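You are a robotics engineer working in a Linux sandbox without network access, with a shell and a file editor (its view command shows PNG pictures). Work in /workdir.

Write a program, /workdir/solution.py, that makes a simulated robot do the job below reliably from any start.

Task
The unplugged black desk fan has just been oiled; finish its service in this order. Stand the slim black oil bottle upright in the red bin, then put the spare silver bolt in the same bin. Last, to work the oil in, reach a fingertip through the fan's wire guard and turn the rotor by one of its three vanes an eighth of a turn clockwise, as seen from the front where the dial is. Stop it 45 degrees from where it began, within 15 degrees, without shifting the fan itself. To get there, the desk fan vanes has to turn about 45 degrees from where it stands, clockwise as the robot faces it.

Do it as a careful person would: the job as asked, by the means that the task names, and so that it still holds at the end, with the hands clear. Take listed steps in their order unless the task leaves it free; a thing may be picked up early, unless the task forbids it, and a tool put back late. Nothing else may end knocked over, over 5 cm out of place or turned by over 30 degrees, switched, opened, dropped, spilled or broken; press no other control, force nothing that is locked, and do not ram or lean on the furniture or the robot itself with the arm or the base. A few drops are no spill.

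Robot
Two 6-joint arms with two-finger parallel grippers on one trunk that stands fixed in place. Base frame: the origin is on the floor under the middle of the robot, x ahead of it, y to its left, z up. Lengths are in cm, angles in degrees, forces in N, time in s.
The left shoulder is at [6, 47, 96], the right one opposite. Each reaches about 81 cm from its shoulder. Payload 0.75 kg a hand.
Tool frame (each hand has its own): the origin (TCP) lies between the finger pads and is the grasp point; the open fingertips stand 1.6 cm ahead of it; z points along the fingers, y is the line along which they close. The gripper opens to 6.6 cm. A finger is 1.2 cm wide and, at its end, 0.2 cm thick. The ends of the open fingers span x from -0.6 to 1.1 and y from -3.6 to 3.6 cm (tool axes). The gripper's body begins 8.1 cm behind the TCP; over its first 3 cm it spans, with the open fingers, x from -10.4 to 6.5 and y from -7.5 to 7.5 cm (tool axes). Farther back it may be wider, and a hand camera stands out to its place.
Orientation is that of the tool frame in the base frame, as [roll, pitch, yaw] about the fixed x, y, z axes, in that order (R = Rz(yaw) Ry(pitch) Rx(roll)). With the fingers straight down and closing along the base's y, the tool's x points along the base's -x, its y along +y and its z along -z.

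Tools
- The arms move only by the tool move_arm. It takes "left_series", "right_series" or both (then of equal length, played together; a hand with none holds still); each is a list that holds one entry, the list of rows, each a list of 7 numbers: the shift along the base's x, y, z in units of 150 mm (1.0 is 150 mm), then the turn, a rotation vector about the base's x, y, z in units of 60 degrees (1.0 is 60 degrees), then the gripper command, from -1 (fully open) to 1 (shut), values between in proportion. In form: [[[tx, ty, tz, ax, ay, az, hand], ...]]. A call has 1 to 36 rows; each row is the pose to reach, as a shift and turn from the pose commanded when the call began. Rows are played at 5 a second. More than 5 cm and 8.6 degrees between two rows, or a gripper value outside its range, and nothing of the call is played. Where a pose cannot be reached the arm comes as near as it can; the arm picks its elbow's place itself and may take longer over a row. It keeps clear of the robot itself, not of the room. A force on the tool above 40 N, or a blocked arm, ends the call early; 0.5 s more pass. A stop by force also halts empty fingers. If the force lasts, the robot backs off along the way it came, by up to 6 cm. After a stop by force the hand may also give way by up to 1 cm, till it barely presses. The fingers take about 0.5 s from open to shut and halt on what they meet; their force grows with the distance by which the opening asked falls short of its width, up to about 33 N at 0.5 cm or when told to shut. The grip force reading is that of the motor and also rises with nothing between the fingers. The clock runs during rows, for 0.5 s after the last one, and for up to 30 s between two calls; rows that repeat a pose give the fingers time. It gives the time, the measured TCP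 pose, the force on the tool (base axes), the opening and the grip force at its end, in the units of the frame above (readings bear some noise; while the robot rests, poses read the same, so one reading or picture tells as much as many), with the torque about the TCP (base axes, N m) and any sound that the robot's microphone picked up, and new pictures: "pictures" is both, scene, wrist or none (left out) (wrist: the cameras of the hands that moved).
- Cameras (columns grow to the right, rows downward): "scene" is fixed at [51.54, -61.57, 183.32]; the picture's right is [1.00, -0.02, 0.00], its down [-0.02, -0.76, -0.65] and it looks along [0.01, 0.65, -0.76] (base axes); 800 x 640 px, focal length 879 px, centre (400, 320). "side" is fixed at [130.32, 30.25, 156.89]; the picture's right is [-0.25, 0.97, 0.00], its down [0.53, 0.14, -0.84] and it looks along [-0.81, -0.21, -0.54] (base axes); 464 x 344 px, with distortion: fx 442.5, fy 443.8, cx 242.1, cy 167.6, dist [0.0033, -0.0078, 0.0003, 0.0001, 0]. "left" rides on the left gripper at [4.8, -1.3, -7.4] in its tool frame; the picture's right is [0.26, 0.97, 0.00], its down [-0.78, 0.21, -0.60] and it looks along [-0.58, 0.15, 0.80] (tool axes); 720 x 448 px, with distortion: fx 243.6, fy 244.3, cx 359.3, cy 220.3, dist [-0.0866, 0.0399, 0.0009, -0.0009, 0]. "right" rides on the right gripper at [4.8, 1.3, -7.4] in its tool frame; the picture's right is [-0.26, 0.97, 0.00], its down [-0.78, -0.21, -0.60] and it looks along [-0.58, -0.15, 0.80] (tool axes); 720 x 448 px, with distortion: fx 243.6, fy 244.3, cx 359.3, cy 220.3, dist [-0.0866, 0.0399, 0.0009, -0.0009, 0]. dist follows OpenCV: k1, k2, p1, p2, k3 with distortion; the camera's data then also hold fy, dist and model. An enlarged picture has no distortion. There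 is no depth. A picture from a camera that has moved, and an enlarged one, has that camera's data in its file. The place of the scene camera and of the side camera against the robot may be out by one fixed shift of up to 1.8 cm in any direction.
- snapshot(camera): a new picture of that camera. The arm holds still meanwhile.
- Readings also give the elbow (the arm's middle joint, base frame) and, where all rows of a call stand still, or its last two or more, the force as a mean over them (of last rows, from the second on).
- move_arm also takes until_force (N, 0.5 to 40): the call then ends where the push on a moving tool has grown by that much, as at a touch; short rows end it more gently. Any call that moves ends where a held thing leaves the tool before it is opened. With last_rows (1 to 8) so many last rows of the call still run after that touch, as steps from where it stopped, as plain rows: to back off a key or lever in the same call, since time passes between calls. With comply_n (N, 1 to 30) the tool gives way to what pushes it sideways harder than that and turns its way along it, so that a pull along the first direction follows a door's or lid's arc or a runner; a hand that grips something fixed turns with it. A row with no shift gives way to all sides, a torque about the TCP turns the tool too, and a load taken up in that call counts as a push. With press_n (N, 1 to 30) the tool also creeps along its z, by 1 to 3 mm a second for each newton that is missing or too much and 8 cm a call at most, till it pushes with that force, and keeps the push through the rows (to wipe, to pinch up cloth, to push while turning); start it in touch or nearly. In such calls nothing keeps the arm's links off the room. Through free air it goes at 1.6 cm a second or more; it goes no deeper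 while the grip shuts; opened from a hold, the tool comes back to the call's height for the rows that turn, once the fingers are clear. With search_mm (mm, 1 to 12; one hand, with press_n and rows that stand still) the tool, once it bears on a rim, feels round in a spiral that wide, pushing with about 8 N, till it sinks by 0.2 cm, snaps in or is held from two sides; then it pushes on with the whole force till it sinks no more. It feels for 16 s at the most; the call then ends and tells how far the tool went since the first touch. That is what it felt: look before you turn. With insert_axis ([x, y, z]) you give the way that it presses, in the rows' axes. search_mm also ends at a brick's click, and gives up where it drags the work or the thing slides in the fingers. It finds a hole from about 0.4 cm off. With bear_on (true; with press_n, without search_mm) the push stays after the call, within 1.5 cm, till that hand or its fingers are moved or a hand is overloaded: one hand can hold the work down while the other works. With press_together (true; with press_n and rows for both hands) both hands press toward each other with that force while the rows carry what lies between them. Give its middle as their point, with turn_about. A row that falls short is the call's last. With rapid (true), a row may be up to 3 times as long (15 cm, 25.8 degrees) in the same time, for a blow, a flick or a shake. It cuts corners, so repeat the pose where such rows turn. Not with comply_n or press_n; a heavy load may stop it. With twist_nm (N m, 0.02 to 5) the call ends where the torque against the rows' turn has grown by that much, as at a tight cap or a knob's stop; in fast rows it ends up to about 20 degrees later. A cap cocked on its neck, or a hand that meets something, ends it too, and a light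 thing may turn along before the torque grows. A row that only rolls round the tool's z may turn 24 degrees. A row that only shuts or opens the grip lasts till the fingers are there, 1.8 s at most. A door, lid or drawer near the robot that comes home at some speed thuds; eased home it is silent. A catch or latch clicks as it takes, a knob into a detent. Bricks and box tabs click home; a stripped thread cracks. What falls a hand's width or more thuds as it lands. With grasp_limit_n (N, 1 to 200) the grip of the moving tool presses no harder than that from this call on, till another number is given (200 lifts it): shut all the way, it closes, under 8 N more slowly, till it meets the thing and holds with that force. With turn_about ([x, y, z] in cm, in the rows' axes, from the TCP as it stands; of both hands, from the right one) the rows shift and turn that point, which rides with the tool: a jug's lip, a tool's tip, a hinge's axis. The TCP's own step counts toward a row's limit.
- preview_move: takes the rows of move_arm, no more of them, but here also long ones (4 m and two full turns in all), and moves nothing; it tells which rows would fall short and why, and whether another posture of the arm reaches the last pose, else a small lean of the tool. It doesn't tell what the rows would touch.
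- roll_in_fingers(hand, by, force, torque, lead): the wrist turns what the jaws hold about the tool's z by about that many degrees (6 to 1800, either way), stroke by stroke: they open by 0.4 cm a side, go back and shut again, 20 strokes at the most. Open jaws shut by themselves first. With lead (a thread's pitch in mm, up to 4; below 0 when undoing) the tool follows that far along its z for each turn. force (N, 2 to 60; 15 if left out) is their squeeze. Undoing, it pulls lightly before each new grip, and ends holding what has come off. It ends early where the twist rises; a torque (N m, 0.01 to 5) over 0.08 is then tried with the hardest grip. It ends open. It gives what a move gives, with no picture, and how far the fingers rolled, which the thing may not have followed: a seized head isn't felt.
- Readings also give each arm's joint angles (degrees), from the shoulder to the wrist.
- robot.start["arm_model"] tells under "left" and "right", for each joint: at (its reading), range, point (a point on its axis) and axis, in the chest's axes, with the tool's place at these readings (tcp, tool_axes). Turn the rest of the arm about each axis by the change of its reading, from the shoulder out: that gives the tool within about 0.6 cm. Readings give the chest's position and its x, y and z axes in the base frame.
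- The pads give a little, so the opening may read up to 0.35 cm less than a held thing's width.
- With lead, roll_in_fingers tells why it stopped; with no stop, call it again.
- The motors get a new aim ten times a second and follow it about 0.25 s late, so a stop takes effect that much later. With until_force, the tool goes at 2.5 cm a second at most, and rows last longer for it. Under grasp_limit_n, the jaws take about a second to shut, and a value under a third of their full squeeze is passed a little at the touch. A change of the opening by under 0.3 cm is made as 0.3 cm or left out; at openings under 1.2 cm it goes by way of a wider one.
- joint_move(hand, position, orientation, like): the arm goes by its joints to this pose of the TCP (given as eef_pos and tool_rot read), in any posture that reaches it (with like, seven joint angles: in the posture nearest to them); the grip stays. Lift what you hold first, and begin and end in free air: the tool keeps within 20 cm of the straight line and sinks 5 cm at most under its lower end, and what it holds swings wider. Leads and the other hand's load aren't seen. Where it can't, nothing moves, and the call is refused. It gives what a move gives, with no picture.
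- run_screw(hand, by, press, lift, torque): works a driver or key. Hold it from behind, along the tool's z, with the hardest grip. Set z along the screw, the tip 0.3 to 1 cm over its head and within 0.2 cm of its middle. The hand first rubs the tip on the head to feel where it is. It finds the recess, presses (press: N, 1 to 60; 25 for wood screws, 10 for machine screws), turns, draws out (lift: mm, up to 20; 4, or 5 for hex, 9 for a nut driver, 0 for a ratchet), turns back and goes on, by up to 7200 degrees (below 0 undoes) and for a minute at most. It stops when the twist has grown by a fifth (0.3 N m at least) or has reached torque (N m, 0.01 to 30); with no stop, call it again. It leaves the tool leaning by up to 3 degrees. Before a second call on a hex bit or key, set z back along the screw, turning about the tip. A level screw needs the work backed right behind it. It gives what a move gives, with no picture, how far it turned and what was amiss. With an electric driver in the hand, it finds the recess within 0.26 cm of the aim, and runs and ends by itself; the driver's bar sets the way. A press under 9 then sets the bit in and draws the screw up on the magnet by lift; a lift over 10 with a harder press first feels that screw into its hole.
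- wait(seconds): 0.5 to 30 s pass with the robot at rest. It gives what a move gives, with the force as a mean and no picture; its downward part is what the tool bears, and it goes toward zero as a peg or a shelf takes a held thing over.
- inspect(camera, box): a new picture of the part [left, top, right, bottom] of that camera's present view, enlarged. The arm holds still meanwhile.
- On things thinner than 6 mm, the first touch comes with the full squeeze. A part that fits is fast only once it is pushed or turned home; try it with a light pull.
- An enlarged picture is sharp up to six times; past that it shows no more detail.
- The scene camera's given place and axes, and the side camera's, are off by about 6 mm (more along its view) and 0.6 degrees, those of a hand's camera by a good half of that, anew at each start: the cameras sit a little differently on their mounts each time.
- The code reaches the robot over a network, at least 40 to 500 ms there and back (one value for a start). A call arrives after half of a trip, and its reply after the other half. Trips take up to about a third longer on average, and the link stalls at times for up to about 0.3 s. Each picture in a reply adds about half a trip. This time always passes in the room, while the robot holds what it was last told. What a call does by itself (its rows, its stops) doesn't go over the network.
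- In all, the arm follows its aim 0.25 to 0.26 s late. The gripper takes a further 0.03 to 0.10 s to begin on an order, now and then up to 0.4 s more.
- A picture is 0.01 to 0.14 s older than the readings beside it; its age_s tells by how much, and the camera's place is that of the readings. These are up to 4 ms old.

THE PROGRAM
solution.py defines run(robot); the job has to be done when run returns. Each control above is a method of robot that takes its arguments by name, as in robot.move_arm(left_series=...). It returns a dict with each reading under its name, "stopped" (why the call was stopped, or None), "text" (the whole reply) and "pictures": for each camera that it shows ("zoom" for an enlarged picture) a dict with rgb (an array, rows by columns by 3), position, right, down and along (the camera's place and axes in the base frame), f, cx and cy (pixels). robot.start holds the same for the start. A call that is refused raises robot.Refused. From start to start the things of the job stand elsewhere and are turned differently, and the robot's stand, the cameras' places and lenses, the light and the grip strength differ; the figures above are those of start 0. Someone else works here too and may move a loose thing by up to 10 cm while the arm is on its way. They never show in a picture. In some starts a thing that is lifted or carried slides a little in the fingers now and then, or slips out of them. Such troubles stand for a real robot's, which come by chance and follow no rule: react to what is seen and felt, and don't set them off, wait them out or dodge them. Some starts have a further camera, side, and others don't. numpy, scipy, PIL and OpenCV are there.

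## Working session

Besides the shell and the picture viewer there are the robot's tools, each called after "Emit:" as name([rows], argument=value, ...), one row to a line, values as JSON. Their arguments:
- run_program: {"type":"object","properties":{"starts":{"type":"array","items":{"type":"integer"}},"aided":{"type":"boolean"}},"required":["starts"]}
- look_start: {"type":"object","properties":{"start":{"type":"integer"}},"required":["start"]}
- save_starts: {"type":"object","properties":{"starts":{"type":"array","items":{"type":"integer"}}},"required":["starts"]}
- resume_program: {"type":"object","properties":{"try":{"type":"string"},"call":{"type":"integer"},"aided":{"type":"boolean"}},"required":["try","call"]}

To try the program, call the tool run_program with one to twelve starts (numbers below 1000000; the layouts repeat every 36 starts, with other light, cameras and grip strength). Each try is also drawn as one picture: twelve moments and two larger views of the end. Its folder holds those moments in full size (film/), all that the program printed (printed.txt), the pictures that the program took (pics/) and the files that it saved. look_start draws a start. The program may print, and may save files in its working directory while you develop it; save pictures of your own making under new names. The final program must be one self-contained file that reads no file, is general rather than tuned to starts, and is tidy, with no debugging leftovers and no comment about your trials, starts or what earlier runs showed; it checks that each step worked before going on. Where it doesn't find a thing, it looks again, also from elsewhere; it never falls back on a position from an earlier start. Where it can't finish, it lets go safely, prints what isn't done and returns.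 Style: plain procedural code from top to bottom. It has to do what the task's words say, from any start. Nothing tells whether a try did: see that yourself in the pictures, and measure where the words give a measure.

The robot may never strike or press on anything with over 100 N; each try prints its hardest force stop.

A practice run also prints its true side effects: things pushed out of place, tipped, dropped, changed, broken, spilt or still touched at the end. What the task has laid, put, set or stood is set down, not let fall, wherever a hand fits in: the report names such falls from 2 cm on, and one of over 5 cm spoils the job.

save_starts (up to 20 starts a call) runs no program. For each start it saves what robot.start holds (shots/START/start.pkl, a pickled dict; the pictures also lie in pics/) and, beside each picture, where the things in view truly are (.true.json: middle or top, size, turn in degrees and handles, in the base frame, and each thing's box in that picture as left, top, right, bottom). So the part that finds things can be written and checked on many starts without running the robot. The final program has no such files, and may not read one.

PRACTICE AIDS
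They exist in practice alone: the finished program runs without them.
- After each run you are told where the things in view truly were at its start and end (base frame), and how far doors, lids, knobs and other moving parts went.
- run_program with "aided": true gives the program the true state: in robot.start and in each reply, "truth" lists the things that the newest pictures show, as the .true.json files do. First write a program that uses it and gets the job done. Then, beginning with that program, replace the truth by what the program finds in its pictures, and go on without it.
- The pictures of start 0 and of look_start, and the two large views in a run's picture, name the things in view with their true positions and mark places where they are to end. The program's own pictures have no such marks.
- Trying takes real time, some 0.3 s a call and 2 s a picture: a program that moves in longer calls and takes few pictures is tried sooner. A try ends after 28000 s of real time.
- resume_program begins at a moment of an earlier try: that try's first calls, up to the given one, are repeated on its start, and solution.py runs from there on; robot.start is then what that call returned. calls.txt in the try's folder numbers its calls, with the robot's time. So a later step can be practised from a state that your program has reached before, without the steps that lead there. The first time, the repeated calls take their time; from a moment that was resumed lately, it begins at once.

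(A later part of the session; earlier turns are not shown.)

```bash
cd /workdir; cat src/f_plan.py
```

```text
# ---------------------------------------------------------------- planning
# 'world' holds the pose of each thing that has been found. A 'hold' is a thing's middle and axis in the tool frame,
# and a 'load' is the name of a held thing with its hold.

RODS = {"bottle": dict(radius=1.75, half=5.2, grip=(0.3, 0, 0.2), along=(-0.5, 1.2), opening=(5.2, 6.6),
                       squeeze=GENTLE, widths=(2.7, 3.9), slide=2, slope=50, rise=0, looks=(14, 6), near=0.04,
                       easy=1.0, above=9.5, gap=0, lowest=4),
        "bolt": dict(radius=0.85, half=2.2, grip=(0.32, 0, 0.85), along=(-0.3, 0.9), opening=(2.4, 3.4),
                     squeeze=FIRM, widths=(0.5, 2.1), slide=0, slope=24, rise=3, looks=(10, 4.5), near=0.15,
                     easy=1.6, above=8.5, gap=3.6, lowest=-1)}
AIMS = [(30, 50), (0, 50), (0, 180)]  # Middles and spans of the tool's two leans and of its spin.
LONGEST_FALL = 4.5
STANDING = 6.5
TOWARD_CAMERA = unit((4.5, 0, -7.6))
BLOCKED = 10
FOOT_TO_RIM = np.array([-3.6, 0, 26.5])
CART = np.array([48, 30, 97.5])  # Beyond this corner, to the left and below, may stand the cart at the table's end.
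OTHER_HAND = {"left": (35, -20, 121), "right": (36, 20, 124)}  # Where it rests while this one works.

# Balls (x, y, z, radius) that fill a finger, counted from its pad, and the rest of the hand.
FINGER_BALLS = np.array([(0.3, 0.2, 1.1, 0.5), (-0.35, 0.65, -0.5, 0.55), (0.7, 0.65, -0.5, 0.55),
                         (-0.8, 1.2, -2.5, 0.9), (0.8, 1.2, -2.5, 0.9), (-1.3, 1.8, -5, 1.3), (0.3, 1.8, -5, 1.3),
                         (2, 1.8, -5, 1.3), (0, 2, -7.5, 2.2), (0, 1.9, -10, 2.5)])
HAND_BALLS = np.array([(0, 0, -11, 4), (0, 0, -15, 3.6), (0, 0, -20, 3.6), (-5, 0, -12, 2), (-8.6, 0, -11.3, 3),
                       (5, 0, -8.3, 1.9)])


def hand_balls(opening):
    finger = FINGER_BALLS + [0, opening / 2, 0, 0]
    return np.r_[finger, finger * [1, -1, 1, 1], HAND_BALLS]


def box_distance(a, b):
    return np.hypot(np.maximum(a, 0), np.maximum(b, 0)) + np.minimum(np.maximum(a, b), 0)


def distance(name, pose, points):
    """How far points are from a thing; the foot stands for the whole fan."""
    x, y, z = np.moveaxis((points - pose[0]) @ pose[1], -1, 0)
    if name == "bin":
        wall = box_distance(np.abs(x) - BIN[0] + 0.15, np.abs(y) - BIN[1] + 0.15)
        return box_distance(np.abs(wall) - 0.15, z - BIN[2])
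    if name == "foot":
        guard = box_distance(np.abs(x - FOOT_TO_RIM[0]) - 1.5, np.hypot(y, z - FOOT_TO_RIM[2]) - 10.5) - 3
        columns = [box_distance(np.hypot(x - at, y) - r, z - height)
                   for at, r, height in ((0, 10.3, 1.5), (-6.3, 3.5, 5.7), (6, 7, 34))]
        return np.min([guard] + columns, 0)
    return np.sqrt(x * x + y * y + np.maximum(np.abs(z) - RODS[name]["half"], 0) ** 2) - RODS[name]["radius"]


def tight(room):
    """Falls from 1 toward 0 as room grows, and is BLOCKED or more where next to none is left."""
    return np.where(room > 0.2, np.exp(-np.abs(room)), BLOCKED + 20 * (0.2 - room))


def strain(arm, world, q, opening, load=None, landing=False, care=1):
    """How near the arm, and its load, come to limits and things; more 'care' asks for more room."""
    elbow, wrist, p, R = linkage(arm, q)
    balls = hand_balls(opening)
    forearm = wrist[..., None, :] + np.c_[[0.2, 0.4, 0.65]] * (elbow - wrist)[..., None, :]
    centres = [placed(balls[:, :3], p, R), forearm]
    radii, may_land = np.r_[balls[:, 3], 3.6, 3.6, 3], np.r_[balls[:, 2] > -1, 0, 0, 0]
    if load:
        rod, (middle, axis) = RODS[load["name"]], load["hold"]
        core = middle[..., None, :] + np.c_[np.linspace(-1, 1, 5)] * rod["half"] * axis[..., None, :]
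        centres.append(placed(core, p, R))
        radii, may_land = np.r_[radii, [rod["radius"]] * 5], np.r_[may_land, [1] * 5]
    centres = np.concatenate(centres, -2)
    total = tight(joint_margin(arm, q) / 9)
    over_table = box_distance(TABLE_FRONT - 2 - centres[..., 0], centres[..., 2] - TABLE)
    total += tight((over_table - radii + 4 * landing * may_land).min(-1) / 0.8 / care)
    total += tight((norm(centres - OTHER_HAND[arm["hand"]]) - 11 - radii).min(-1) / 0.7 / care)
    total += tight((norm(np.maximum((CART - centres) * [1, 1, -1], 0)) - radii).min(-1) / 0.7 / care)
    for name, weight, scale in (("foot", 1, 1.3), ("bin", 1, 0.8), ("bottle", 2, 1), ("bolt", 1, 0.7)):
        if name in world:
            total += weight * tight((distance(name, world[name], centres) - radii).min(-1) / scale / care)
    return total


def without(world, name):
    return {key: value for key, value in world.items() if key != name}


def apply(R, v):
    return (R @ v[..., None])[..., 0]


def aimed(arm, point, out, side, spin):
    """A tool rotation: leaning from straight down, away from the shoulder and sideways, then spun about the fingers."""
    to_point = point - arm["shoulder"]
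    lean = turn(np.stack([side, -out, 0 * out], -1))
    return about(Z, angle(to_point[..., 1], to_point[..., 0])) @ lean @ about(Y, 180) @ about(Z, spin)


def taking(arm, name, middle, axis, along, *aim):
    """The tool pose that closes the fingers squarely on a thing, 'along' from its middle, and the hold that gives."""
    R = aimed(arm, middle, *aim)
    closing = unit(np.cross(R[..., 2], axis) + 1e-9)
    closing = closing * np.where((closing * R[..., 1]).sum(-1, keepdims=True) < 0, -1, 1)
    R = np.stack([np.cross(closing, R[..., 2]), closing, R[..., 2]], -1)
    held_axis = apply(np.swapaxes(R, -1, -2), axis)
    hold = RODS[name]["grip"] - along[..., None] * held_axis, held_axis
    return (middle - apply(R, hold[0]), R), hold


def leaving(arm, world, name, hold, in_bin, u, v, gap, *aim):
    """The tool pose that leaves a thing at (u, v) in the bin or on the table; its middle, axis and fall to rest."""
    p, frame = (world["bin"][0] + 0.3 * Z, world["bin"][1]) if in_bin else (TABLE * Z, np.eye(3))
    point, up = p + np.stack([u, v, 0 * u], -1) @ frame.T, frame[:, 2]
    R = aimed(arm, point, *aim)
    axis = apply(R, hold[1])
    if name == "bottle":
        R = aligning(axis, up) @ R
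        axis, rest, fall = 0 * axis + up, STANDING, 0 * gap
    else:
        rest, fall = RODS[name]["radius"], gap + 2.3 * np.abs(axis @ up)
    middle = point + (rest + fall)[..., None] * up
    return (middle - apply(R, hold[0]), R), middle, axis, fall


def backed(name, pose, far):
    """A tool pose on the way to or from a thing: along the fingers for the bottle, steeply for the bolt."""
    return pose[0] + np.expand_dims(far, -1) * unit(RODS[name]["rise"] * Z - pose[1][..., 2]), pose[1]


def station_cost(arm, world, name, pose, hold, takes, gap=0):
    """How tight it is to take a thing or leave it at a tool pose, and to come and go with it and without."""
    R, rod = pose[1], RODS[name]
    empty = inverse(arm, *backed(name, pose, np.c_[[0, 2.5, 5, 8, 12]]))
    laden = inverse(arm, *raised(pose, np.c_[[0, 0.27, 0.6, 1]] * (rod["above"] - gap)))
    cost = np.r_[strain(arm, world, empty, rod["opening"][takes], landing=True),
                 strain(arm, world, laden, rod["widths"][1], dict(name=name, hold=hold), landing=True)].max(0)
    if takes:
        slope = np.degrees(np.arccos(-R[..., 2, 2].clip(-1, 1)))
        cost += 2.5 * R[..., 2, 1] ** 2 + 0.1 * (slope / rod["slope"]) ** 3
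        cost += tight((0.95 - np.abs(hold[1][:, 2])) / 0.03)
    if takes and name == "bottle":  # The hand comes from the cap's side, and its camera sees the bottle's flanks.
        cost += BLOCKED * (hold[1][:, 2] > 0.3) + tight((0.75 - hold[1] @ TOWARD_CAMERA) / 0.04)
    return cost


def swing_cost(arm, name, hold, first, last):
    """How far the joints have to go between two postures, and how far the bottle would tip on that way."""
    R = linkage(arm, first + np.reshape([0.25, 0.5, 0.75], (3, 1, 1)) * (last - first))[3]
    tipping = 1 - apply(R, hold[1])[..., 2].mean(0)
    return 0.2 * (np.abs(last - first).max(-1) / 180) ** 2 + 3 * tipping * (name == "bottle")


def leaving_cost(arm, world, name, pose, hold, gap, fall):
    falling = 0.1 * gap + 0.25 * fall ** 2 + tight(4 * (LONGEST_FALL - fall))
    return station_cost(arm, world, name, pose, hold, False, gap) + falling


def spots_in_bin(name):
    """Middles and spans of u, v and the gap."""
    return [(0, 4.2), (0, 6.4), (RODS[name]["gap"] / 2,) * 2]


def hindrance(arms, world, name):
    """A function of the bottle's spot in the bin: by how much it makes it harder to leave the bolt there afterwards."""
    if name != "bottle":
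        return None
    arm, hold, others = arms["left"], (np.array(RODS["bolt"]["grip"]), X), without(without(world, name), "bolt")

    def cost(x):
        pose, _, _, fall = leaving(arm, world, "bolt", hold, True, *x.T)
        return leaving_cost(arm, others, "bolt", pose, hold, x[:, 2], fall)

    x, costs = search(cost, *np.array(spots_in_bin("bolt") + AIMS).T, 20000, 6, 300)
    balls = hand_balls(RODS["bolt"]["opening"][0])
    centres = placed(balls[:, :3], *leaving(arm, world, "bolt", hold, True, *x.T)[0])
    grid = [np.linspace(-span, span, 17) for _, span in spots_in_bin(name)[:2]]
    spots = placed(np.stack(np.meshgrid(*grid, STANDING, indexing="ij"), -1), *world["bin"])
    room = (distance(name, (spots[..., None, :], np.eye(3)), centres) - balls[:, 3]).min(-1)
    extra = (costs + 2 * tight(room / 1.2)).min(-1)
    return RegularGridInterpolator(grid, np.minimum(extra - extra.min(), 3))


def plan_carry(arm, world, name, partner=None, hold=None, hinders=None):
    """Choose a hold, unless one is given, and a spot: in the bin, or on the table for the partner arm to take over."""
    others, rod = without(world, name), RODS[name]
    spots = [(TABLE_FRONT + 8, 5), (0, 15), (0, 0)] if partner else spots_in_bin(name)
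    middle, span = np.array([rod["along"]] + AIMS + spots + AIMS + [rod["along"]] + AIMS).T

    def carry(x):
        taken, held = arm["pose"], hold
        if hold is None:
            taken, held = taking(arm, name, world[name][0], world[name][1][:, 2], *x.T[:4])
        return taken, held, *leaving(arm, world, name, held, partner is None, *x.T[4:10])

    def cost(x):
        taken, held, pose, place, axis, fall = carry(x)
        total = leaving_cost(arm, others, name, pose, held, x[:, 6], fall)
        total += swing_cost(arm, name, held, inverse(arm, *taken), inverse(arm, *pose))
        if hold is None:
            total += station_cost(arm, others, name, taken, held, True) + 0.02 * (x[:, 0] - rod["along"][0]) ** 2
            total += 0.11 * rod["slide"] * x[:, 0]
        if partner:
            if name == "bolt":
                place, axis = place - fall[:, None] * Z, unit(axis * [1, 1, 0] + 1e-9)
            total += station_cost(partner, others, name, *taking(partner, name, place, axis, *x.T[10:]), True)
            total += 0.5 * tight((place[:, 0] - TABLE_FRONT - 2.5) / 1.5) + 0.15 * fall ** 2
        elif hinders:
            total += hinders(x[:, 4:6])
        return total

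    (x, *_), costs = search(cost, middle, span, 4000, 100, 250)
    _, _, pose, place, axis, fall = carry(x)
    R = np.eye(3) if name == "bottle" else about(Z, angle(axis[1], axis[0])) @ LYING
    return dict(name=name, arm=arm, partner=partner, cost=costs[0], grip=x[:4], spot=pose, gap=x[6], fall=fall,
                rest=on_table(name, (place, R)))


def way_cost(arm, world, q, load):
    """The cost of ways through free air, mostly that of their tightest places. An empty hand is to stay high.
    A load needs room to slide in the fingers. It is carried low and well over the table, and the bottle upright."""
    opening, risk = max(arm["width"], arm["opening"]), np.zeros(q.shape[:-1])
    p, R = linkage(arm, q)[2:]
    if load is None:
        costs = strain(arm, world, q, opening, care=2.5) + 0.1 * np.maximum(TABLE + 17 - p[..., 2], 0)
    else:
        rod, (middle, axis) = RODS[load["name"]], load["hold"]
        costs = strain(arm, world, q, opening, {**load, "hold": (middle - rod["slide"] * axis, axis)}, True, 2.5)
        middle, axis = p + R @ middle, R @ axis
        height = middle[..., 2] - TABLE - rod["half"] * np.abs(axis[..., 2]) - rod["radius"]
        risk += 0.04 * height + np.maximum(3.5 - height, 0) ** 2 + 2 * norm(axis - Z) * (load["name"] == "bottle")
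        risk += 0.002 * (height + 3) * np.maximum(TABLE_FRONT + 9 - middle[..., 0], 0) ** 2
        risk += costs ** 2 + 0.2 * norm(np.gradient(middle, axis=0)) ** 2
    return (costs ** 6).mean(0) ** (1 / 6) + risk.mean(0)


def plan_way(arm, world, goal, load):
    """Joint angles along a way to the goal that bows out, early and late, so as to ease its tightest places."""
    share = np.linspace(0, 1, 49)[1:, None, None]

    def path(bows):
        bow = (1 - share) ** 2 * bows[:, :6] + share ** 2 * bows[:, 6:]
        return arm["q"] + share * (goal - arm["q"]) + 8 * share * (1 - share) * bow

    def cost(bows):
        return way_cost(arm, world, path(bows), load) + 5e-5 * (bows ** 2).sum(1)

    span = np.minimum(np.abs(goal - arm["q"]).max(), [25, 30, 30, 40, 40, 40] * 2)
    return path(search(cost, np.zeros(12), span, 400, 40)[0][:1])[1::2, 0]
```

Emit:
run_program(starts=[5004,5041,5078,5115,5152,5189,5226,5263,5300,5337,5374,5411], aided=false)

```text
start 5004: the program ran to its end; ended at 635 s after 240 calls; force stops 0; side effects: none; picture: runs/054_start5004/film.png
truly, at the start (base frame, cm): sealed contact oil bottle middle [61.9, 5.4, 91.5], turned 70.0 degrees; rework bin top [66.0, 20.6, 85.3], turned -60.0 degrees; bolt middle [55.5, -8.7, 85.9], turned -67.0 degrees; rework bin middle [66.0, 20.6, 88.0], turned -60.0 degrees; desk fan vanes middle [69.3, -15.0, 111.5], turned to -0.0 degrees (shut 0.0, open 180.0)
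truly, at the end (base frame, cm): sealed contact oil bottle middle [70.3, 22.0, 91.8], turned 97.0 degrees; rework bin top [65.9, 20.5, 85.3], turned -60.0 degrees; bolt middle [65.7, 19.9, 86.2], turned -54.0 degrees; rework bin middle [65.9, 20.5, 88.0], turned -60.0 degrees; desk fan vanes middle [69.4, -15.1, 111.5], turned to 47.2 degrees (shut 0.0, open 180.0); desk fan speed dial middle [66.6, -15.1, 89.7], turned to 0.0 degrees (shut 0.0, open 120.0); desk fan middle [73.6, -15.0, 104.9], turned -89.0 degrees
truly, parts that move: desk fan vanes turns from 0 (shut) to 180 (open) degrees: -0 at the start, -0 to 47.2 on the way, 47.2 at the end; desk fan speed dial turns from 0 (shut) to 120 (open) degrees: 0 at the start, 0 to 0 on the way, 0 at the end; insulation tester power switch turns from -7 (shut) to 7 (open) degrees: -7 at the start, -7 to -7 on the way, -7 at the end; programming jig power switch turns from -7 (shut) to 7 (open) degrees: -7 at the start, -7 to -7 on the way, -7 at the end; programming jig flash key slides from 0 (shut) to 3 (open) mm: -0 at the start, -0 to -0 on the way, -0 at the end; programming jig test key slides from 0 (shut) to 3 (open) mm: -0 at the start, -0 to -0 on the way, -0 at the end; programming jig clamp turns from 0 (shut) to 80 (open) degrees: -0 at the start, -0 to -0 on the way, -0 at the end; insulation tester hood turns from 0 (shut) to 80 (open) degrees: -0 at the start, -0 to -0 on the way, -0 at the end
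Done: bottle and bolt are in the bin, and the rotor has turned by 48 degrees.

start 5041: the program ran to its end; ended at 612 s after 238 calls; force stops 0; side effects: none; picture: runs/054_start5041/film.png
truly, at the start (base frame, cm): sealed contact oil bottle middle [50.1, -9.5, 91.5], turned 113.0 degrees; rework bin top [55.3, 12.7, 85.3], turned 121.0 degrees; bolt middle [52.4, -19.7, 85.9], turned 49.0 degrees; rework bin middle [55.3, 12.7, 88.0], turned 121.0 degrees; desk fan vanes middle [69.3, -20.0, 111.5], turned to -0.0 degrees (shut 0.0, open 180.0)
truly, at the end (base frame, cm): sealed contact oil bottle middle [52.6, 7.3, 91.8], turned 145.0 degrees; rework bin top [55.3, 12.7, 85.3], turned 121.0 degrees; bolt middle [59.6, 14.0, 86.2], turned -54.0 degrees; rework bin middle [55.3, 12.7, 88.0], turned 121.0 degrees; desk fan vanes middle [69.4, -20.1, 111.5], turned to 44.9 degrees (shut 0.0, open 180.0); desk fan speed dial middle [66.5, -20.1, 89.7], turned to 0.0 degrees (shut 0.0, open 120.0); desk fan middle [73.5, -20.0, 104.9], turned -90.0 degrees
truly, parts that move: desk fan vanes turns from 0 (shut) to 180 (open) degrees: -0 at the start, -0 to 44.9 on the way, 44.9 at the end; desk fan speed dial turns from 0 (shut) to 120 (open) degrees: 0 at the start, 0 to 0 on the way, 0 at the end; insulation tester power switch turns from -7 (shut) to 7 (open) degrees: -7 at the start, -7 to -7 on the way, -7 at the end; programming jig power switch turns from -7 (shut) to 7 (open) degrees: -7 at the start, -7 to -7 on the way, -7 at the end; programming jig flash key slides from 0 (shut) to 3 (open) mm: -0 at the start, -0 to -0 on the way, -0 at the end; programming jig test key slides from 0 (shut) to 3 (open) mm: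 -0 at the start, -0 to -0 on the way, -0 at the end; programming jig clamp turns from 0 (shut) to 80 (open) degrees: -0 at the start, -0 to -0 on the way, -0 at the end; insulation tester hood turns from 0 (shut) to 80 (open) degrees: -0 at the start, -0 to -0 on the way, -0 at the end
Done: bottle and bolt are in the bin, and the rotor has turned by 44 degrees.

start 5078: the program ran to its end; ended at 713 s after 288 calls; force stops 0; side effects: none; picture: runs/054_start5078/film.png
truly, at the start (base frame, cm): sealed contact oil bottle middle [52.6, -9.8, 91.5], turned -23.0 degrees; rework bin top [61.0, 18.0, 85.3], turned -45.0 degrees; bolt middle [55.5, -19.8, 85.9], turned 169.0 degrees; rework bin middle [61.0, 18.0, 88.0], turned -45.0 degrees; desk fan vanes middle [69.3, -20.0, 111.5], turned to -0.0 degrees (shut 0.0, open 180.0)
truly, at the end (base frame, cm): sealed contact oil bottle middle [66.1, 18.1, 91.8], turned 14.0 degrees; rework bin top [61.0, 17.7, 85.3], turned -45.0 degrees; bolt middle [62.2, 15.9, 86.2], turned 142.0 degrees; rework bin middle [61.0, 17.7, 88.0], turned -45.0 degrees; desk fan vanes middle [69.4, -20.0, 111.5], turned to 41.7 degrees (shut 0.0, open 180.0); desk fan speed dial middle [66.5, -20.1, 89.7], turned to 0.0 degrees (shut 0.0, open 120.0); desk fan middle [73.5, -20.0, 104.9], turned -90.0 degrees
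truly, parts that move: desk fan vanes turns from 0 (shut) to 180 (open) degrees: -0 at the start, -0 to 41.7 on the way, 41.7 at the end; desk fan speed dial turns from 0 (shut) to 120 (open) degrees: 0 at the start, 0 to 0 on the way, 0 at the end; insulation tester power switch turns from -7 (shut) to 7 (open) degrees: -7 at the start, -7 to -7 on the way, -7 at the end; programming jig power switch turns from -7 (shut) to 7 (open) degrees: -7 at the start, -7 to -7 on the way, -7 at the end; programming jig flash key slides from 0 (shut) to 3 (open) mm: -0 at the start, -0 to -0 on the way, -0 at the end; programming jig test key slides from 0 (shut) to 3 (open) mm: -0 at the start, -0 to -0 on the way, -0 at the end; programming jig clamp turns from 0 (shut) to 80 (open) degrees: -0 at the start, -0 to -0 on the way, -0 at the end; insulation tester hood turns from 0 (shut) to 80 (open) degrees: -0 at the start, -0 to -0 on the way, -0 at the end
Done: bottle and bolt are in the bin, and the rotor has turned by 41 degrees.

start 5115: the program ran to its end; ended at 820 s after 285 calls; force stops 0; side effects: none; picture: runs/054_start5115/film.png
truly, at the start (base frame, cm): sealed contact oil bottle middle [51.2, -13.0, 91.5], turned 49.0 degrees; rework bin top [56.9, 12.6, 85.3], turned 113.0 degrees; bolt middle [50.5, -21.2, 85.9], turned 73.0 degrees; rework bin middle [56.9, 12.6, 88.0], turned 113.0 degrees; desk fan vanes middle [69.3, -25.0, 111.5], turned to -0.0 degrees (shut 0.0, open 180.0)
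truly, at the end (base frame, cm): sealed contact oil bottle middle [61.9, 14.6, 91.8], turned 112.0 degrees; rework bin top [56.9, 12.6, 85.3], turned 114.0 degrees; bolt middle [57.4, 11.2, 86.2], turned 119.0 degrees; rework bin middle [56.9, 12.6, 88.0], turned 114.0 degrees; desk fan vanes middle [69.4, -25.1, 111.5], turned to 41.2 degrees (shut 0.0, open 180.0); desk fan speed dial middle [66.5, -25.1, 89.7], turned to 0.0 degrees (shut 0.0, open 120.0); desk fan middle [73.6, -25.0, 104.9], turned -89.0 degrees
truly, parts that move: desk fan vanes turns from 0 (shut) to 180 (open) degrees: -0 at the start, -0 to 41.2 on the way, 41.2 at the end; desk fan speed dial turns from 0 (shut) to 120 (open) degrees: 0 at the start, 0 to 0 on the way, 0 at the end; programming jig power switch turns from -7 (shut) to 7 (open) degrees: -7 at the start, -7 to -7 on the way, -7 at the end; programming jig flash key slides from 0 (shut) to 3 (open) mm: -0 at the start, -0 to -0 on the way, -0 at the end; programming jig test key slides from 0 (shut) to 3 (open) mm: -0 at the start, -0 to -0 on the way, -0 at the end; insulation tester power switch turns from -7 (shut) to 7 (open) degrees: -7 at the start, -7 to -7 on the way, -7 at the end; programming jig clamp turns from 0 (shut) to 80 (open) degrees: -0 at the start, -0 to -0 on the way, -0 at the end; insulation tester hood turns from 0 (shut) to 80 (open) degrees: -0 at the start, -0 to -0 on the way, -0 at the end
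Done: bottle and bolt are in the bin, and the rotor has turned by 41 degrees.

start 5152: the program ran to its end; ended at 599 s after 236 calls; force stops 0; side effects: none; picture: runs/054_start5152/film.png
truly, at the start (base frame, cm): sealed contact oil bottle middle [50.0, -13.6, 91.5], turned 174.0 degrees; rework bin top [60.6, 10.3, 85.3], turned 118.0 degrees; bolt middle [59.1, -12.5, 85.9], turned -87.0 degrees; rework bin middle [60.6, 10.3, 88.0], turned 118.0 degrees; desk fan vanes middle [69.3, -15.0, 111.5], turned to -0.0 degrees (shut 0.0, open 180.0)
truly, at the end (base frame, cm): sealed contact oil bottle middle [57.2, 5.2, 91.8], turned 158.0 degrees; rework bin top [60.6, 10.3, 85.3], turned 118.0 degrees; bolt middle [60.6, 9.5, 86.1], turned -59.0 degrees; rework bin middle [60.6, 10.3, 88.0], turned 118.0 degrees; desk fan vanes middle [69.4, -15.1, 111.5], turned to 43.0 degrees (shut 0.0, open 180.0); desk fan speed dial middle [66.5, -15.1, 89.7], turned to 0.0 degrees (shut 0.0, open 120.0); desk fan middle [73.5, -15.0, 104.9], turned -90.0 degrees
truly, parts that move: desk fan vanes turns from 0 (shut) to 180 (open) degrees: -0 at the start, -0 to 43 on the way, 43 at the end; desk fan speed dial turns from 0 (shut) to 120 (open) degrees: 0 at the start, 0 to 0 on the way, 0 at the end; insulation tester power switch turns from -7 (shut) to 7 (open) degrees: -7 at the start, -7 to -7 on the way, -7 at the end; programming jig test key slides from 0 (shut) to 3 (open) mm: -0 at the start, -0 to -0 on the way, -0 at the end; programming jig flash key slides from 0 (shut) to 3 (open) mm: -0 at the start, -0 to -0 on the way, -0 at the end; programming jig power switch turns from -7 (shut) to 7 (open) degrees: -7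 at the start, -7 to -7 on the way, -7 at the end; programming jig clamp turns from 0 (shut) to 80 (open) degrees: -0 at the start, -0 to -0 on the way, -0 at the end; insulation tester hood turns from 0 (shut) to 80 (open) degrees: -0 at the start, -0 to -0 on the way, -0 at the end
Done: bottle and bolt are in the bin, and the rotor has turned by 43 degrees.

start 5189: the program ran to its end; ended at 620 s after 242 calls; force stops 0; side effects: none; picture: runs/054_start5189/film.png
truly, at the start (base frame, cm): sealed contact oil bottle middle [56.6, -8.9, 91.5], turned -124.0 degrees; rework bin top [57.9, 5.6, 85.3], turned 71.0 degrees; bolt middle [50.4, -24.4, 85.9], turned 161.0 degrees; rework bin middle [57.9, 5.6, 88.0], turned 71.0 degrees; desk fan vanes middle [69.3, -25.0, 111.5], turned to -0.0 degrees (shut 0.0, open 180.0)
truly, at the end (base frame, cm): sealed contact oil bottle middle [60.5, 1.7, 91.8], turned -133.0 degrees; rework bin top [58.0, 5.5, 85.3], turned 70.0 degrees; bolt middle [59.0, 6.5, 86.2], turned 164.0 degrees; rework bin middle [58.0, 5.5, 88.0], turned 70.0 degrees; desk fan vanes middle [69.4, -25.1, 111.5], turned to 44.1 degrees (shut 0.0, open 180.0); desk fan speed dial middle [66.5, -25.1, 89.7], turned to 0.0 degrees (shut 0.0, open 120.0); desk fan middle [73.5, -25.0, 104.9], turned -90.0 degrees
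truly, parts that move: desk fan vanes turns from 0 (shut) to 180 (open) degrees: -0 at the start, -0 to 44.1 on the way, 44.1 at the end; desk fan speed dial turns from 0 (shut) to 120 (open) degrees: 0 at the start, 0 to 0 on the way, 0 at the end; programming jig power switch turns from -7 (shut) to 7 (open) degrees: -7 at the start, -7 to -7 on the way, -7 at the end; programming jig flash key slides from 0 (shut) to 3 (open) mm: -0 at the start, -0 to -0 on the way, -0 at the end; programming jig test key slides from 0 (shut) to 3 (open) mm: -0 at the start, -0 to -0 on the way, -0 at the end; insulation tester power switch turns from -7 (shut) to 7 (open) degrees: -7 at the start, -7 to -7 on the way, -7 at the end; programming jig clamp turns from 0 (shut) to 80 (open) degrees: -0 at the start, -0 to -0 on the way, -0 at the end; insulation tester hood turns from 0 (shut) to 80 (open) degrees: -0 at the start, -0 to -0 on the way, -0 at the end
Done: bottle and bolt are in the bin, and the rotor has turned by 44 degrees.

start 5226: the program ran to its end; ended at 744 s after 292 calls; force stops 0; side effects: none; picture: runs/054_start5226/film.png
truly, at the start (base frame, cm): sealed contact oil bottle middle [58.5, -15.5, 91.5], turned 109.0 degrees; rework bin top [59.6, 15.6, 85.3], turned 149.0 degrees; bolt middle [56.7, -20.5, 85.9], turned -168.0 degrees; rework bin middle [59.6, 15.6, 88.0], turned 149.0 degrees; desk fan vanes middle [69.3, -20.0, 111.5], turned to -0.0 degrees (shut 0.0, open 180.0)
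truly, at the end (base frame, cm): sealed contact oil bottle middle [55.4, 12.4, 91.8], turned 168.0 degrees; rework bin top [59.8, 15.5, 85.3], turned 148.0 degrees; bolt middle [64.1, 15.7, 86.0], turned -107.0 degrees; rework bin middle [59.8, 15.5, 88.0], turned 148.0 degrees; desk fan vanes middle [69.4, -20.1, 111.5], turned to 40.8 degrees (shut 0.0, open 180.0); desk fan speed dial middle [66.5, -20.1, 89.7], turned to 0.0 degrees (shut 0.0, open 120.0); desk fan middle [73.5, -20.0, 104.9], turned -90.0 degrees
truly, parts that move: desk fan vanes turns from 0 (shut) to 180 (open) degrees: -0 at the start, -0 to 40.9 on the way, 40.8 at the end; desk fan speed dial turns from 0 (shut) to 120 (open) degrees: 0 at the start, 0 to 0 on the way, 0 at the end; insulation tester power switch turns from -7 (shut) to 7 (open) degrees: -7 at the start, -7 to -7 on the way, -7 at the end; programming jig power switch turns from -7 (shut) to 7 (open) degrees: -7 at the start, -7 to -7 on the way, -7 at the end; programming jig flash key slides from 0 (shut) to 3 (open) mm: -0 at the start, -0 to -0 on the way, -0 at the end; programming jig test key slides from 0 (shut) to 3 (open) mm: -0 at the start, -0 to -0 on the way, -0 at the end; programming jig clamp turns from 0 (shut) to 80 (open) degrees: -0 at the start, -0 to -0 on the way, -0 at the end; insulation tester voltage dial turns from -70 (shut) to 70 (open) degrees: -70 at the start, -70 to -70 on the way, -70 at the end
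Done: bottle and bolt are in the bin, and the rotor has turned by 40 degrees.

start 5263: the program ran to its end; ended at 584 s after 240 calls; force stops 0; side effects: none; picture: runs/054_start5263/film.png
truly, at the start (base frame, cm): sealed contact oil bottle middle [51.5, -14.6, 91.5], turned -51.0 degrees; rework bin top [55.4, 8.0, 85.3], turned -46.0 degrees; bolt middle [56.4, -25.4, 85.9], turned -31.0 degrees; rework bin middle [55.4, 8.0, 88.0], turned -46.0 degrees; desk fan vanes middle [69.3, -20.0, 111.5], turned to -0.0 degrees (shut 0.0, open 180.0)
truly, at the end (base frame, cm): sealed contact oil bottle middle [52.7, 3.1, 91.8], turned -8.0 degrees; rework bin top [55.4, 7.9, 85.3], turned -46.0 degrees; bolt middle [60.0, 9.2, 86.2], turned 139.0 degrees; rework bin middle [55.4, 7.9, 88.0], turned -46.0 degrees; desk fan vanes middle [69.3, -20.0, 111.5], turned to 43.5 degrees (shut 0.0, open 180.0); desk fan speed dial middle [66.5, -20.0, 89.7], turned to 0.0 degrees (shut 0.0, open 120.0); desk fan middle [73.5, -20.0, 104.9], turned -90.0 degrees
truly, parts that move: desk fan vanes turns from 0 (shut) to 180 (open) degrees: -0 at the start, -0 to 43.5 on the way, 43.5 at the end; desk fan speed dial turns from 0 (shut) to 120 (open) degrees: 0 at the start, 0 to 0 on the way, 0 at the end; insulation tester power switch turns from -7 (shut) to 7 (open) degrees: -7 at the start, -7 to -7 on the way, -7 at the end; programming jig power switch turns from -7 (shut) to 7 (open) degrees: -7 at the start, -7 to -7 on the way, -7 at the end; programming jig flash key slides from 0 (shut) to 3 (open) mm: -0 at the start, -0 to -0 on the way, -0 at the end; programming jig test key slides from 0 (shut) to 3 (open) mm: -0 at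 the start, -0 to -0 on the way, -0 at the end; programming jig clamp turns from 0 (shut) to 80 (open) degrees: -0 at the start, -0 to -0 on the way, -0 at the end; insulation tester hood turns from 0 (shut) to 80 (open) degrees: -0 at the start, -0 to -0 on the way, -0 at the end
Done: bottle and bolt are in the bin, and the rotor has turned by 43 degrees.

start 5300: the program ran to its end; ended at 603 s after 239 calls; force stops 0; side effects: none; picture: runs/054_start5300/film.png
truly, at the start (base frame, cm): sealed contact oil bottle middle [50.7, -4.8, 91.5], turned -174.0 degrees; rework bin top [60.5, 5.1, 85.3], turned -175.0 degrees; bolt middle [50.7, -24.0, 85.9], turned 52.0 degrees; rework bin middle [60.5, 5.1, 88.0], turned -175.0 degrees; desk fan vanes middle [69.3, -20.0, 111.5], turned to -0.0 degrees (shut 0.0, open 180.0)
truly, at the end (base frame, cm): sealed contact oil bottle middle [57.7, -0.9, 91.8], turned -147.0 degrees; rework bin top [60.3, 4.7, 85.3], turned -176.0 degrees; bolt middle [61.1, 4.0, 86.2], turned 160.0 degrees; rework bin middle [60.3, 4.7, 88.0], turned -176.0 degrees; desk fan vanes middle [69.4, -20.1, 111.5], turned to 38.1 degrees (shut 0.0, open 180.0); desk fan speed dial middle [66.6, -20.2, 89.7], turned to 0.0 degrees (shut 0.0, open 120.0); desk fan middle [73.6, -20.1, 104.9], turned -89.0 degrees
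truly, parts that move: desk fan vanes turns from 0 (shut) to 180 (open) degrees: -0 at the start, -0 to 38.1 on the way, 38.1 at the end; desk fan speed dial turns from 0 (shut) to 120 (open) degrees: 0 at the start, 0 to 0 on the way, 0 at the end; insulation tester power switch turns from -7 (shut) to 7 (open) degrees: -7 at the start, -7 to -7 on the way, -7 at the end; programming jig power switch turns from -7 (shut) to 7 (open) degrees: -7 at the start, -7 to -7 on the way, -7 at the end; programming jig flash key slides from 0 (shut) to 3 (open) mm: -0 at the start, -0 to -0 on the way, -0 at the end; programming jig test key slides from 0 (shut) to 3 (open) mm: -0 at the start, -0 to -0 on the way, -0 at the end; programming jig clamp turns from 0 (shut) to 80 (open) degrees: -0 at the start, -0 to -0 on the way, -0 at the end; insulation tester hood turns from 0 (shut) to 80 (open) degrees: -0 at the start, -0 to -0 on the way, -0 at the end
Done: bottle and bolt are in the bin, and the rotor has turned by 38 degrees.

start 5337: the program ran to its end; ended at 724 s after 284 calls; force stops 0; side effects: none; picture: runs/054_start5337/film.png
truly, at the start (base frame, cm): sealed contact oil bottle middle [51.5, -17.2, 91.5], turned 123.0 degrees; rework bin top [55.9, 16.0, 85.3], turned -34.0 degrees; bolt middle [58.3, -15.7, 85.9], turned 97.0 degrees; rework bin middle [55.9, 16.0, 88.0], turned -34.0 degrees; desk fan vanes middle [69.3, -20.0, 111.5], turned to -0.0 degrees (shut 0.0, open 180.0)
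truly, at the end (base frame, cm): sealed contact oil bottle middle [62.0, 18.6, 91.8], turned -177.0 degrees; rework bin top [56.1, 16.0, 85.3], turned -34.0 degrees; bolt middle [55.4, 12.6, 86.2], turned 141.0 degrees; rework bin middle [56.1, 16.0, 88.0], turned -34.0 degrees; desk fan vanes middle [69.4, -20.0, 111.5], turned to 39.8 degrees (shut 0.0, open 180.0); desk fan speed dial middle [66.5, -20.1, 89.7], turned to 0.0 degrees (shut 0.0, open 120.0); desk fan middle [73.5, -20.0, 104.9], turned -90.0 degrees
truly, parts that move: desk fan vanes turns from 0 (shut) to 180 (open) degrees: -0 at the start, -0 to 39.8 on the way, 39.8 at the end; desk fan speed dial turns from 0 (shut) to 120 (open) degrees: 0 at the start, 0 to 0 on the way, 0 at the end; insulation tester power switch turns from -7 (shut) to 7 (open) degrees: -7 at the start, -7 to -7 on the way, -7 at the end; programming jig power switch turns from -7 (shut) to 7 (open) degrees: -7 at the start, -7 to -7 on the way, -7 at the end; programming jig flash key slides from 0 (shut) to 3 (open) mm: -0 at the start, -0 to -0 on the way, -0 at the end; programming jig test key slides from 0 (shut) to 3 (open) mm: -0 at the start, -0 to -0 on the way, -0 at the end; programming jig clamp turns from 0 (shut) to 80 (open) degrees: -0 at the start, -0 to -0 on the way, -0 at the end; insulation tester hood turns from 0 (shut) to 80 (open) degrees: -0 at the start, -0 to -0 on the way, -0 at the end
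Done: bottle and bolt are in the bin, and the rotor has turned by 39 degrees.

start 5374: the program ran to its end; ended at 737 s after 295 calls; force stops 0; side effects: none; picture: runs/054_start5374/film.png
truly, at the start (base frame, cm): sealed contact oil bottle middle [57.6, -8.1, 91.5], turned 4.0 degrees; rework bin top [65.7, 13.1, 85.3], turned 101.0 degrees; bolt middle [55.8, -28.1, 85.9], turned 89.0 degrees; rework bin middle [65.7, 13.1, 88.0], turned 101.0 degrees; desk fan vanes middle [69.3, -20.0, 111.5], turned to -0.0 degrees (shut 0.0, open 180.0)
truly, at the end (base frame, cm): sealed contact oil bottle middle [70.3, 16.5, 91.8], turned 22.0 degrees; rework bin top [65.7, 13.1, 85.3], turned 101.0 degrees; bolt middle [66.5, 10.6, 86.2], turned 33.0 degrees; rework bin middle [65.7, 13.1, 88.0], turned 101.0 degrees; desk fan vanes middle [69.4, -20.0, 111.5], turned to 42.4 degrees (shut 0.0, open 180.0); desk fan speed dial middle [66.5, -20.1, 89.7], turned to 0.0 degrees (shut 0.0, open 120.0); desk fan middle [73.5, -20.0, 104.9], turned -90.0 degrees
truly, parts that move: desk fan vanes turns from 0 (shut) to 180 (open) degrees: -0 at the start, -0 to 42.4 on the way, 42.4 at the end; desk fan speed dial turns from 0 (shut) to 120 (open) degrees: 0 at the start, 0 to 0 on the way, 0 at the end; programming jig power switch turns from -7 (shut) to 7 (open) degrees: -7 at the start, -7 to -7 on the way, -7 at the end; programming jig flash key slides from 0 (shut) to 3 (open) mm: -0 at the start, -0 to -0 on the way, -0 at the end; programming jig test key slides from 0 (shut) to 3 (open) mm: -0 at the start, -0 to -0 on the way, -0 at the end; insulation tester power switch turns from -7 (shut) to 7 (open) degrees: -7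 at the start, -7 to -7 on the way, -7 at the end; programming jig clamp turns from 0 (shut) to 80 (open) degrees: -0 at the start, -0 to -0 on the way, -0 at the end; insulation tester hood turns from 0 (shut) to 80 (open) degrees: -0 at the start, -0 to -0 on the way, -0 at the end
Done: bottle and bolt are in the bin, and the rotor has turned by 42 degrees.

start 5411: the program ran to its end; ended at 692 s after 280 calls; force stops 0; side effects: none; picture: runs/054_start5411/film.png
truly, at the start (base frame, cm): sealed contact oil bottle middle [51.4, -12.2, 91.5], turned -6.0 degrees; rework bin top [65.9, 18.8, 85.3], turned 172.0 degrees; bolt middle [57.6, -8.5, 85.9], turned -90.0 degrees; rework bin middle [65.9, 18.8, 88.0], turned 172.0 degrees; desk fan vanes middle [69.3, -15.0, 111.5], turned to -0.0 degrees (shut 0.0, open 180.0)
truly, at the end (base frame, cm): sealed contact oil bottle middle [69.5, 21.8, 91.8], turned 52.0 degrees; rework bin top [66.0, 18.7, 85.3], turned 172.0 degrees; bolt middle [67.4, 15.4, 86.2], turned -6.0 degrees; rework bin middle [66.0, 18.7, 88.0], turned 172.0 degrees; desk fan vanes middle [69.4, -15.0, 111.5], turned to 40.6 degrees (shut 0.0, open 180.0); desk fan speed dial middle [66.5, -15.0, 89.7], turned to 0.0 degrees (shut 0.0, open 120.0); desk fan middle [73.5, -15.0, 104.9], turned -90.0 degrees
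truly, parts that move: desk fan vanes turns from 0 (shut) to 180 (open) degrees: -0 at the start, -0 to 40.6 on the way, 40.6 at the end; desk fan speed dial turns from 0 (shut) to 120 (open) degrees: 0 at the start, 0 to 0 on the way, 0 at the end; insulation tester power switch turns from -7 (shut) to 7 (open) degrees: -7 at the start, -7 to -7 on the way, -7 at the end; programming jig power switch turns from -7 (shut) to 7 (open) degrees: -7 at the start, -7 to -7 on the way, -7 at the end; programming jig flash key slides from 0 (shut) to 3 (open) mm: -0 at the start, -0 to -0 on the way, -0 at the end; programming jig test key slides from 0 (shut) to 3 (open) mm: -0 at the start, -0 to -0 on the way, -0 at the end; programming jig clamp turns from 0 (shut) to 80 (open) degrees: -0 at the start, -0 to -0 on the way, -0 at the end; insulation tester hood turns from 0 (shut) to 80 (open) degrees: -0 at the start, -0 to -0 on the way, -0 at the end
Done: bottle and bolt are in the bin, and the rotor has turned by 40 degrees.
```

```bash
cd /workdir; cmp solution.py old/solution_053.py && echo same; python3 - <<'EOF'
import numpy as np
D={5004:((70.3,22),(65.7,19.9),(65.9,20.5),-60),5041:((52.6,7.3),(59.6,14),(55.3,12.7),121),5078:((66.1,18.1),(62.2,15.9),(61,17.7),-45),5115:((61.9,14.6),(57.4,11.2),(56.9,12.6),114),5152:((57.2,5.2),(60.6,9.5),(60.6,10.3),118),5189:((60.5,1.7),(59,6.5),(58,5.5),70),5226:((55.4,12.4),(64.1,15.7),(59.8,15.5),148),5263:((52.7,3.1),(60,9.2),(55.4,7.9),-46),5300:((57.7,-.9),(61.1,4),(60.3,4.7),-176),5337:((62,18.6),(55.4,12.6),(56.1,16),-34),5374:((70.3,16.5),(66.5,10.6),(65.7,13.1),101),5411:((69.5,21.8),(67.4,15.4),(66,18.7),172)}
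for s,(b,t,c,a) in D.items():
    a=np.radians(a); R=np.array([[np.cos(a),-np.sin(a)],[np.sin(a),np.cos(a)]])
    print(s,'bottle',np.round((np.array(b)-c)@R,1),'bolt',np.round((np.array(t)-c)@R,1))
print(sorted(s%36 for s in [5448, 5485, 5522, 5559, 5596, 5670, 5781, 5818, 5929, 6040, 6151, 6299]))
EOF
```

```text
same
5004 bottle [0.9 4.6] bolt [ 0.4 -0.5]
5041 bottle [-3.2  5.1] bolt [-1.1 -4.4]
5078 bottle [3.3 3.9] bolt [ 2.1 -0.4]
5115 bottle [-0.2 -5.4] bolt [-1.5  0.1]
5152 bottle [-2.9  5.4] bolt [-0.7  0.4]
5189 bottle [-2.7 -3.6] bolt [ 1.3 -0.6]
5226 bottle [2.1 5. ] bolt [-3.5 -2.4]
5263 bottle [ 1.6 -5.3] bolt [2.3 4.2]
5300 bottle [3.  5.4] bolt [-0.7  0.8]
5337 bottle [3.4 5.5] bolt [ 1.3 -3.2]
5374 bottle [ 2.5 -5.2] bolt [-2.6 -0.3]
5411 bottle [-3.  -3.6] bolt [-1.8  3.1]
[12, 13, 14, 15, 16, 18, 21, 22, 25, 28, 31, 35]
```

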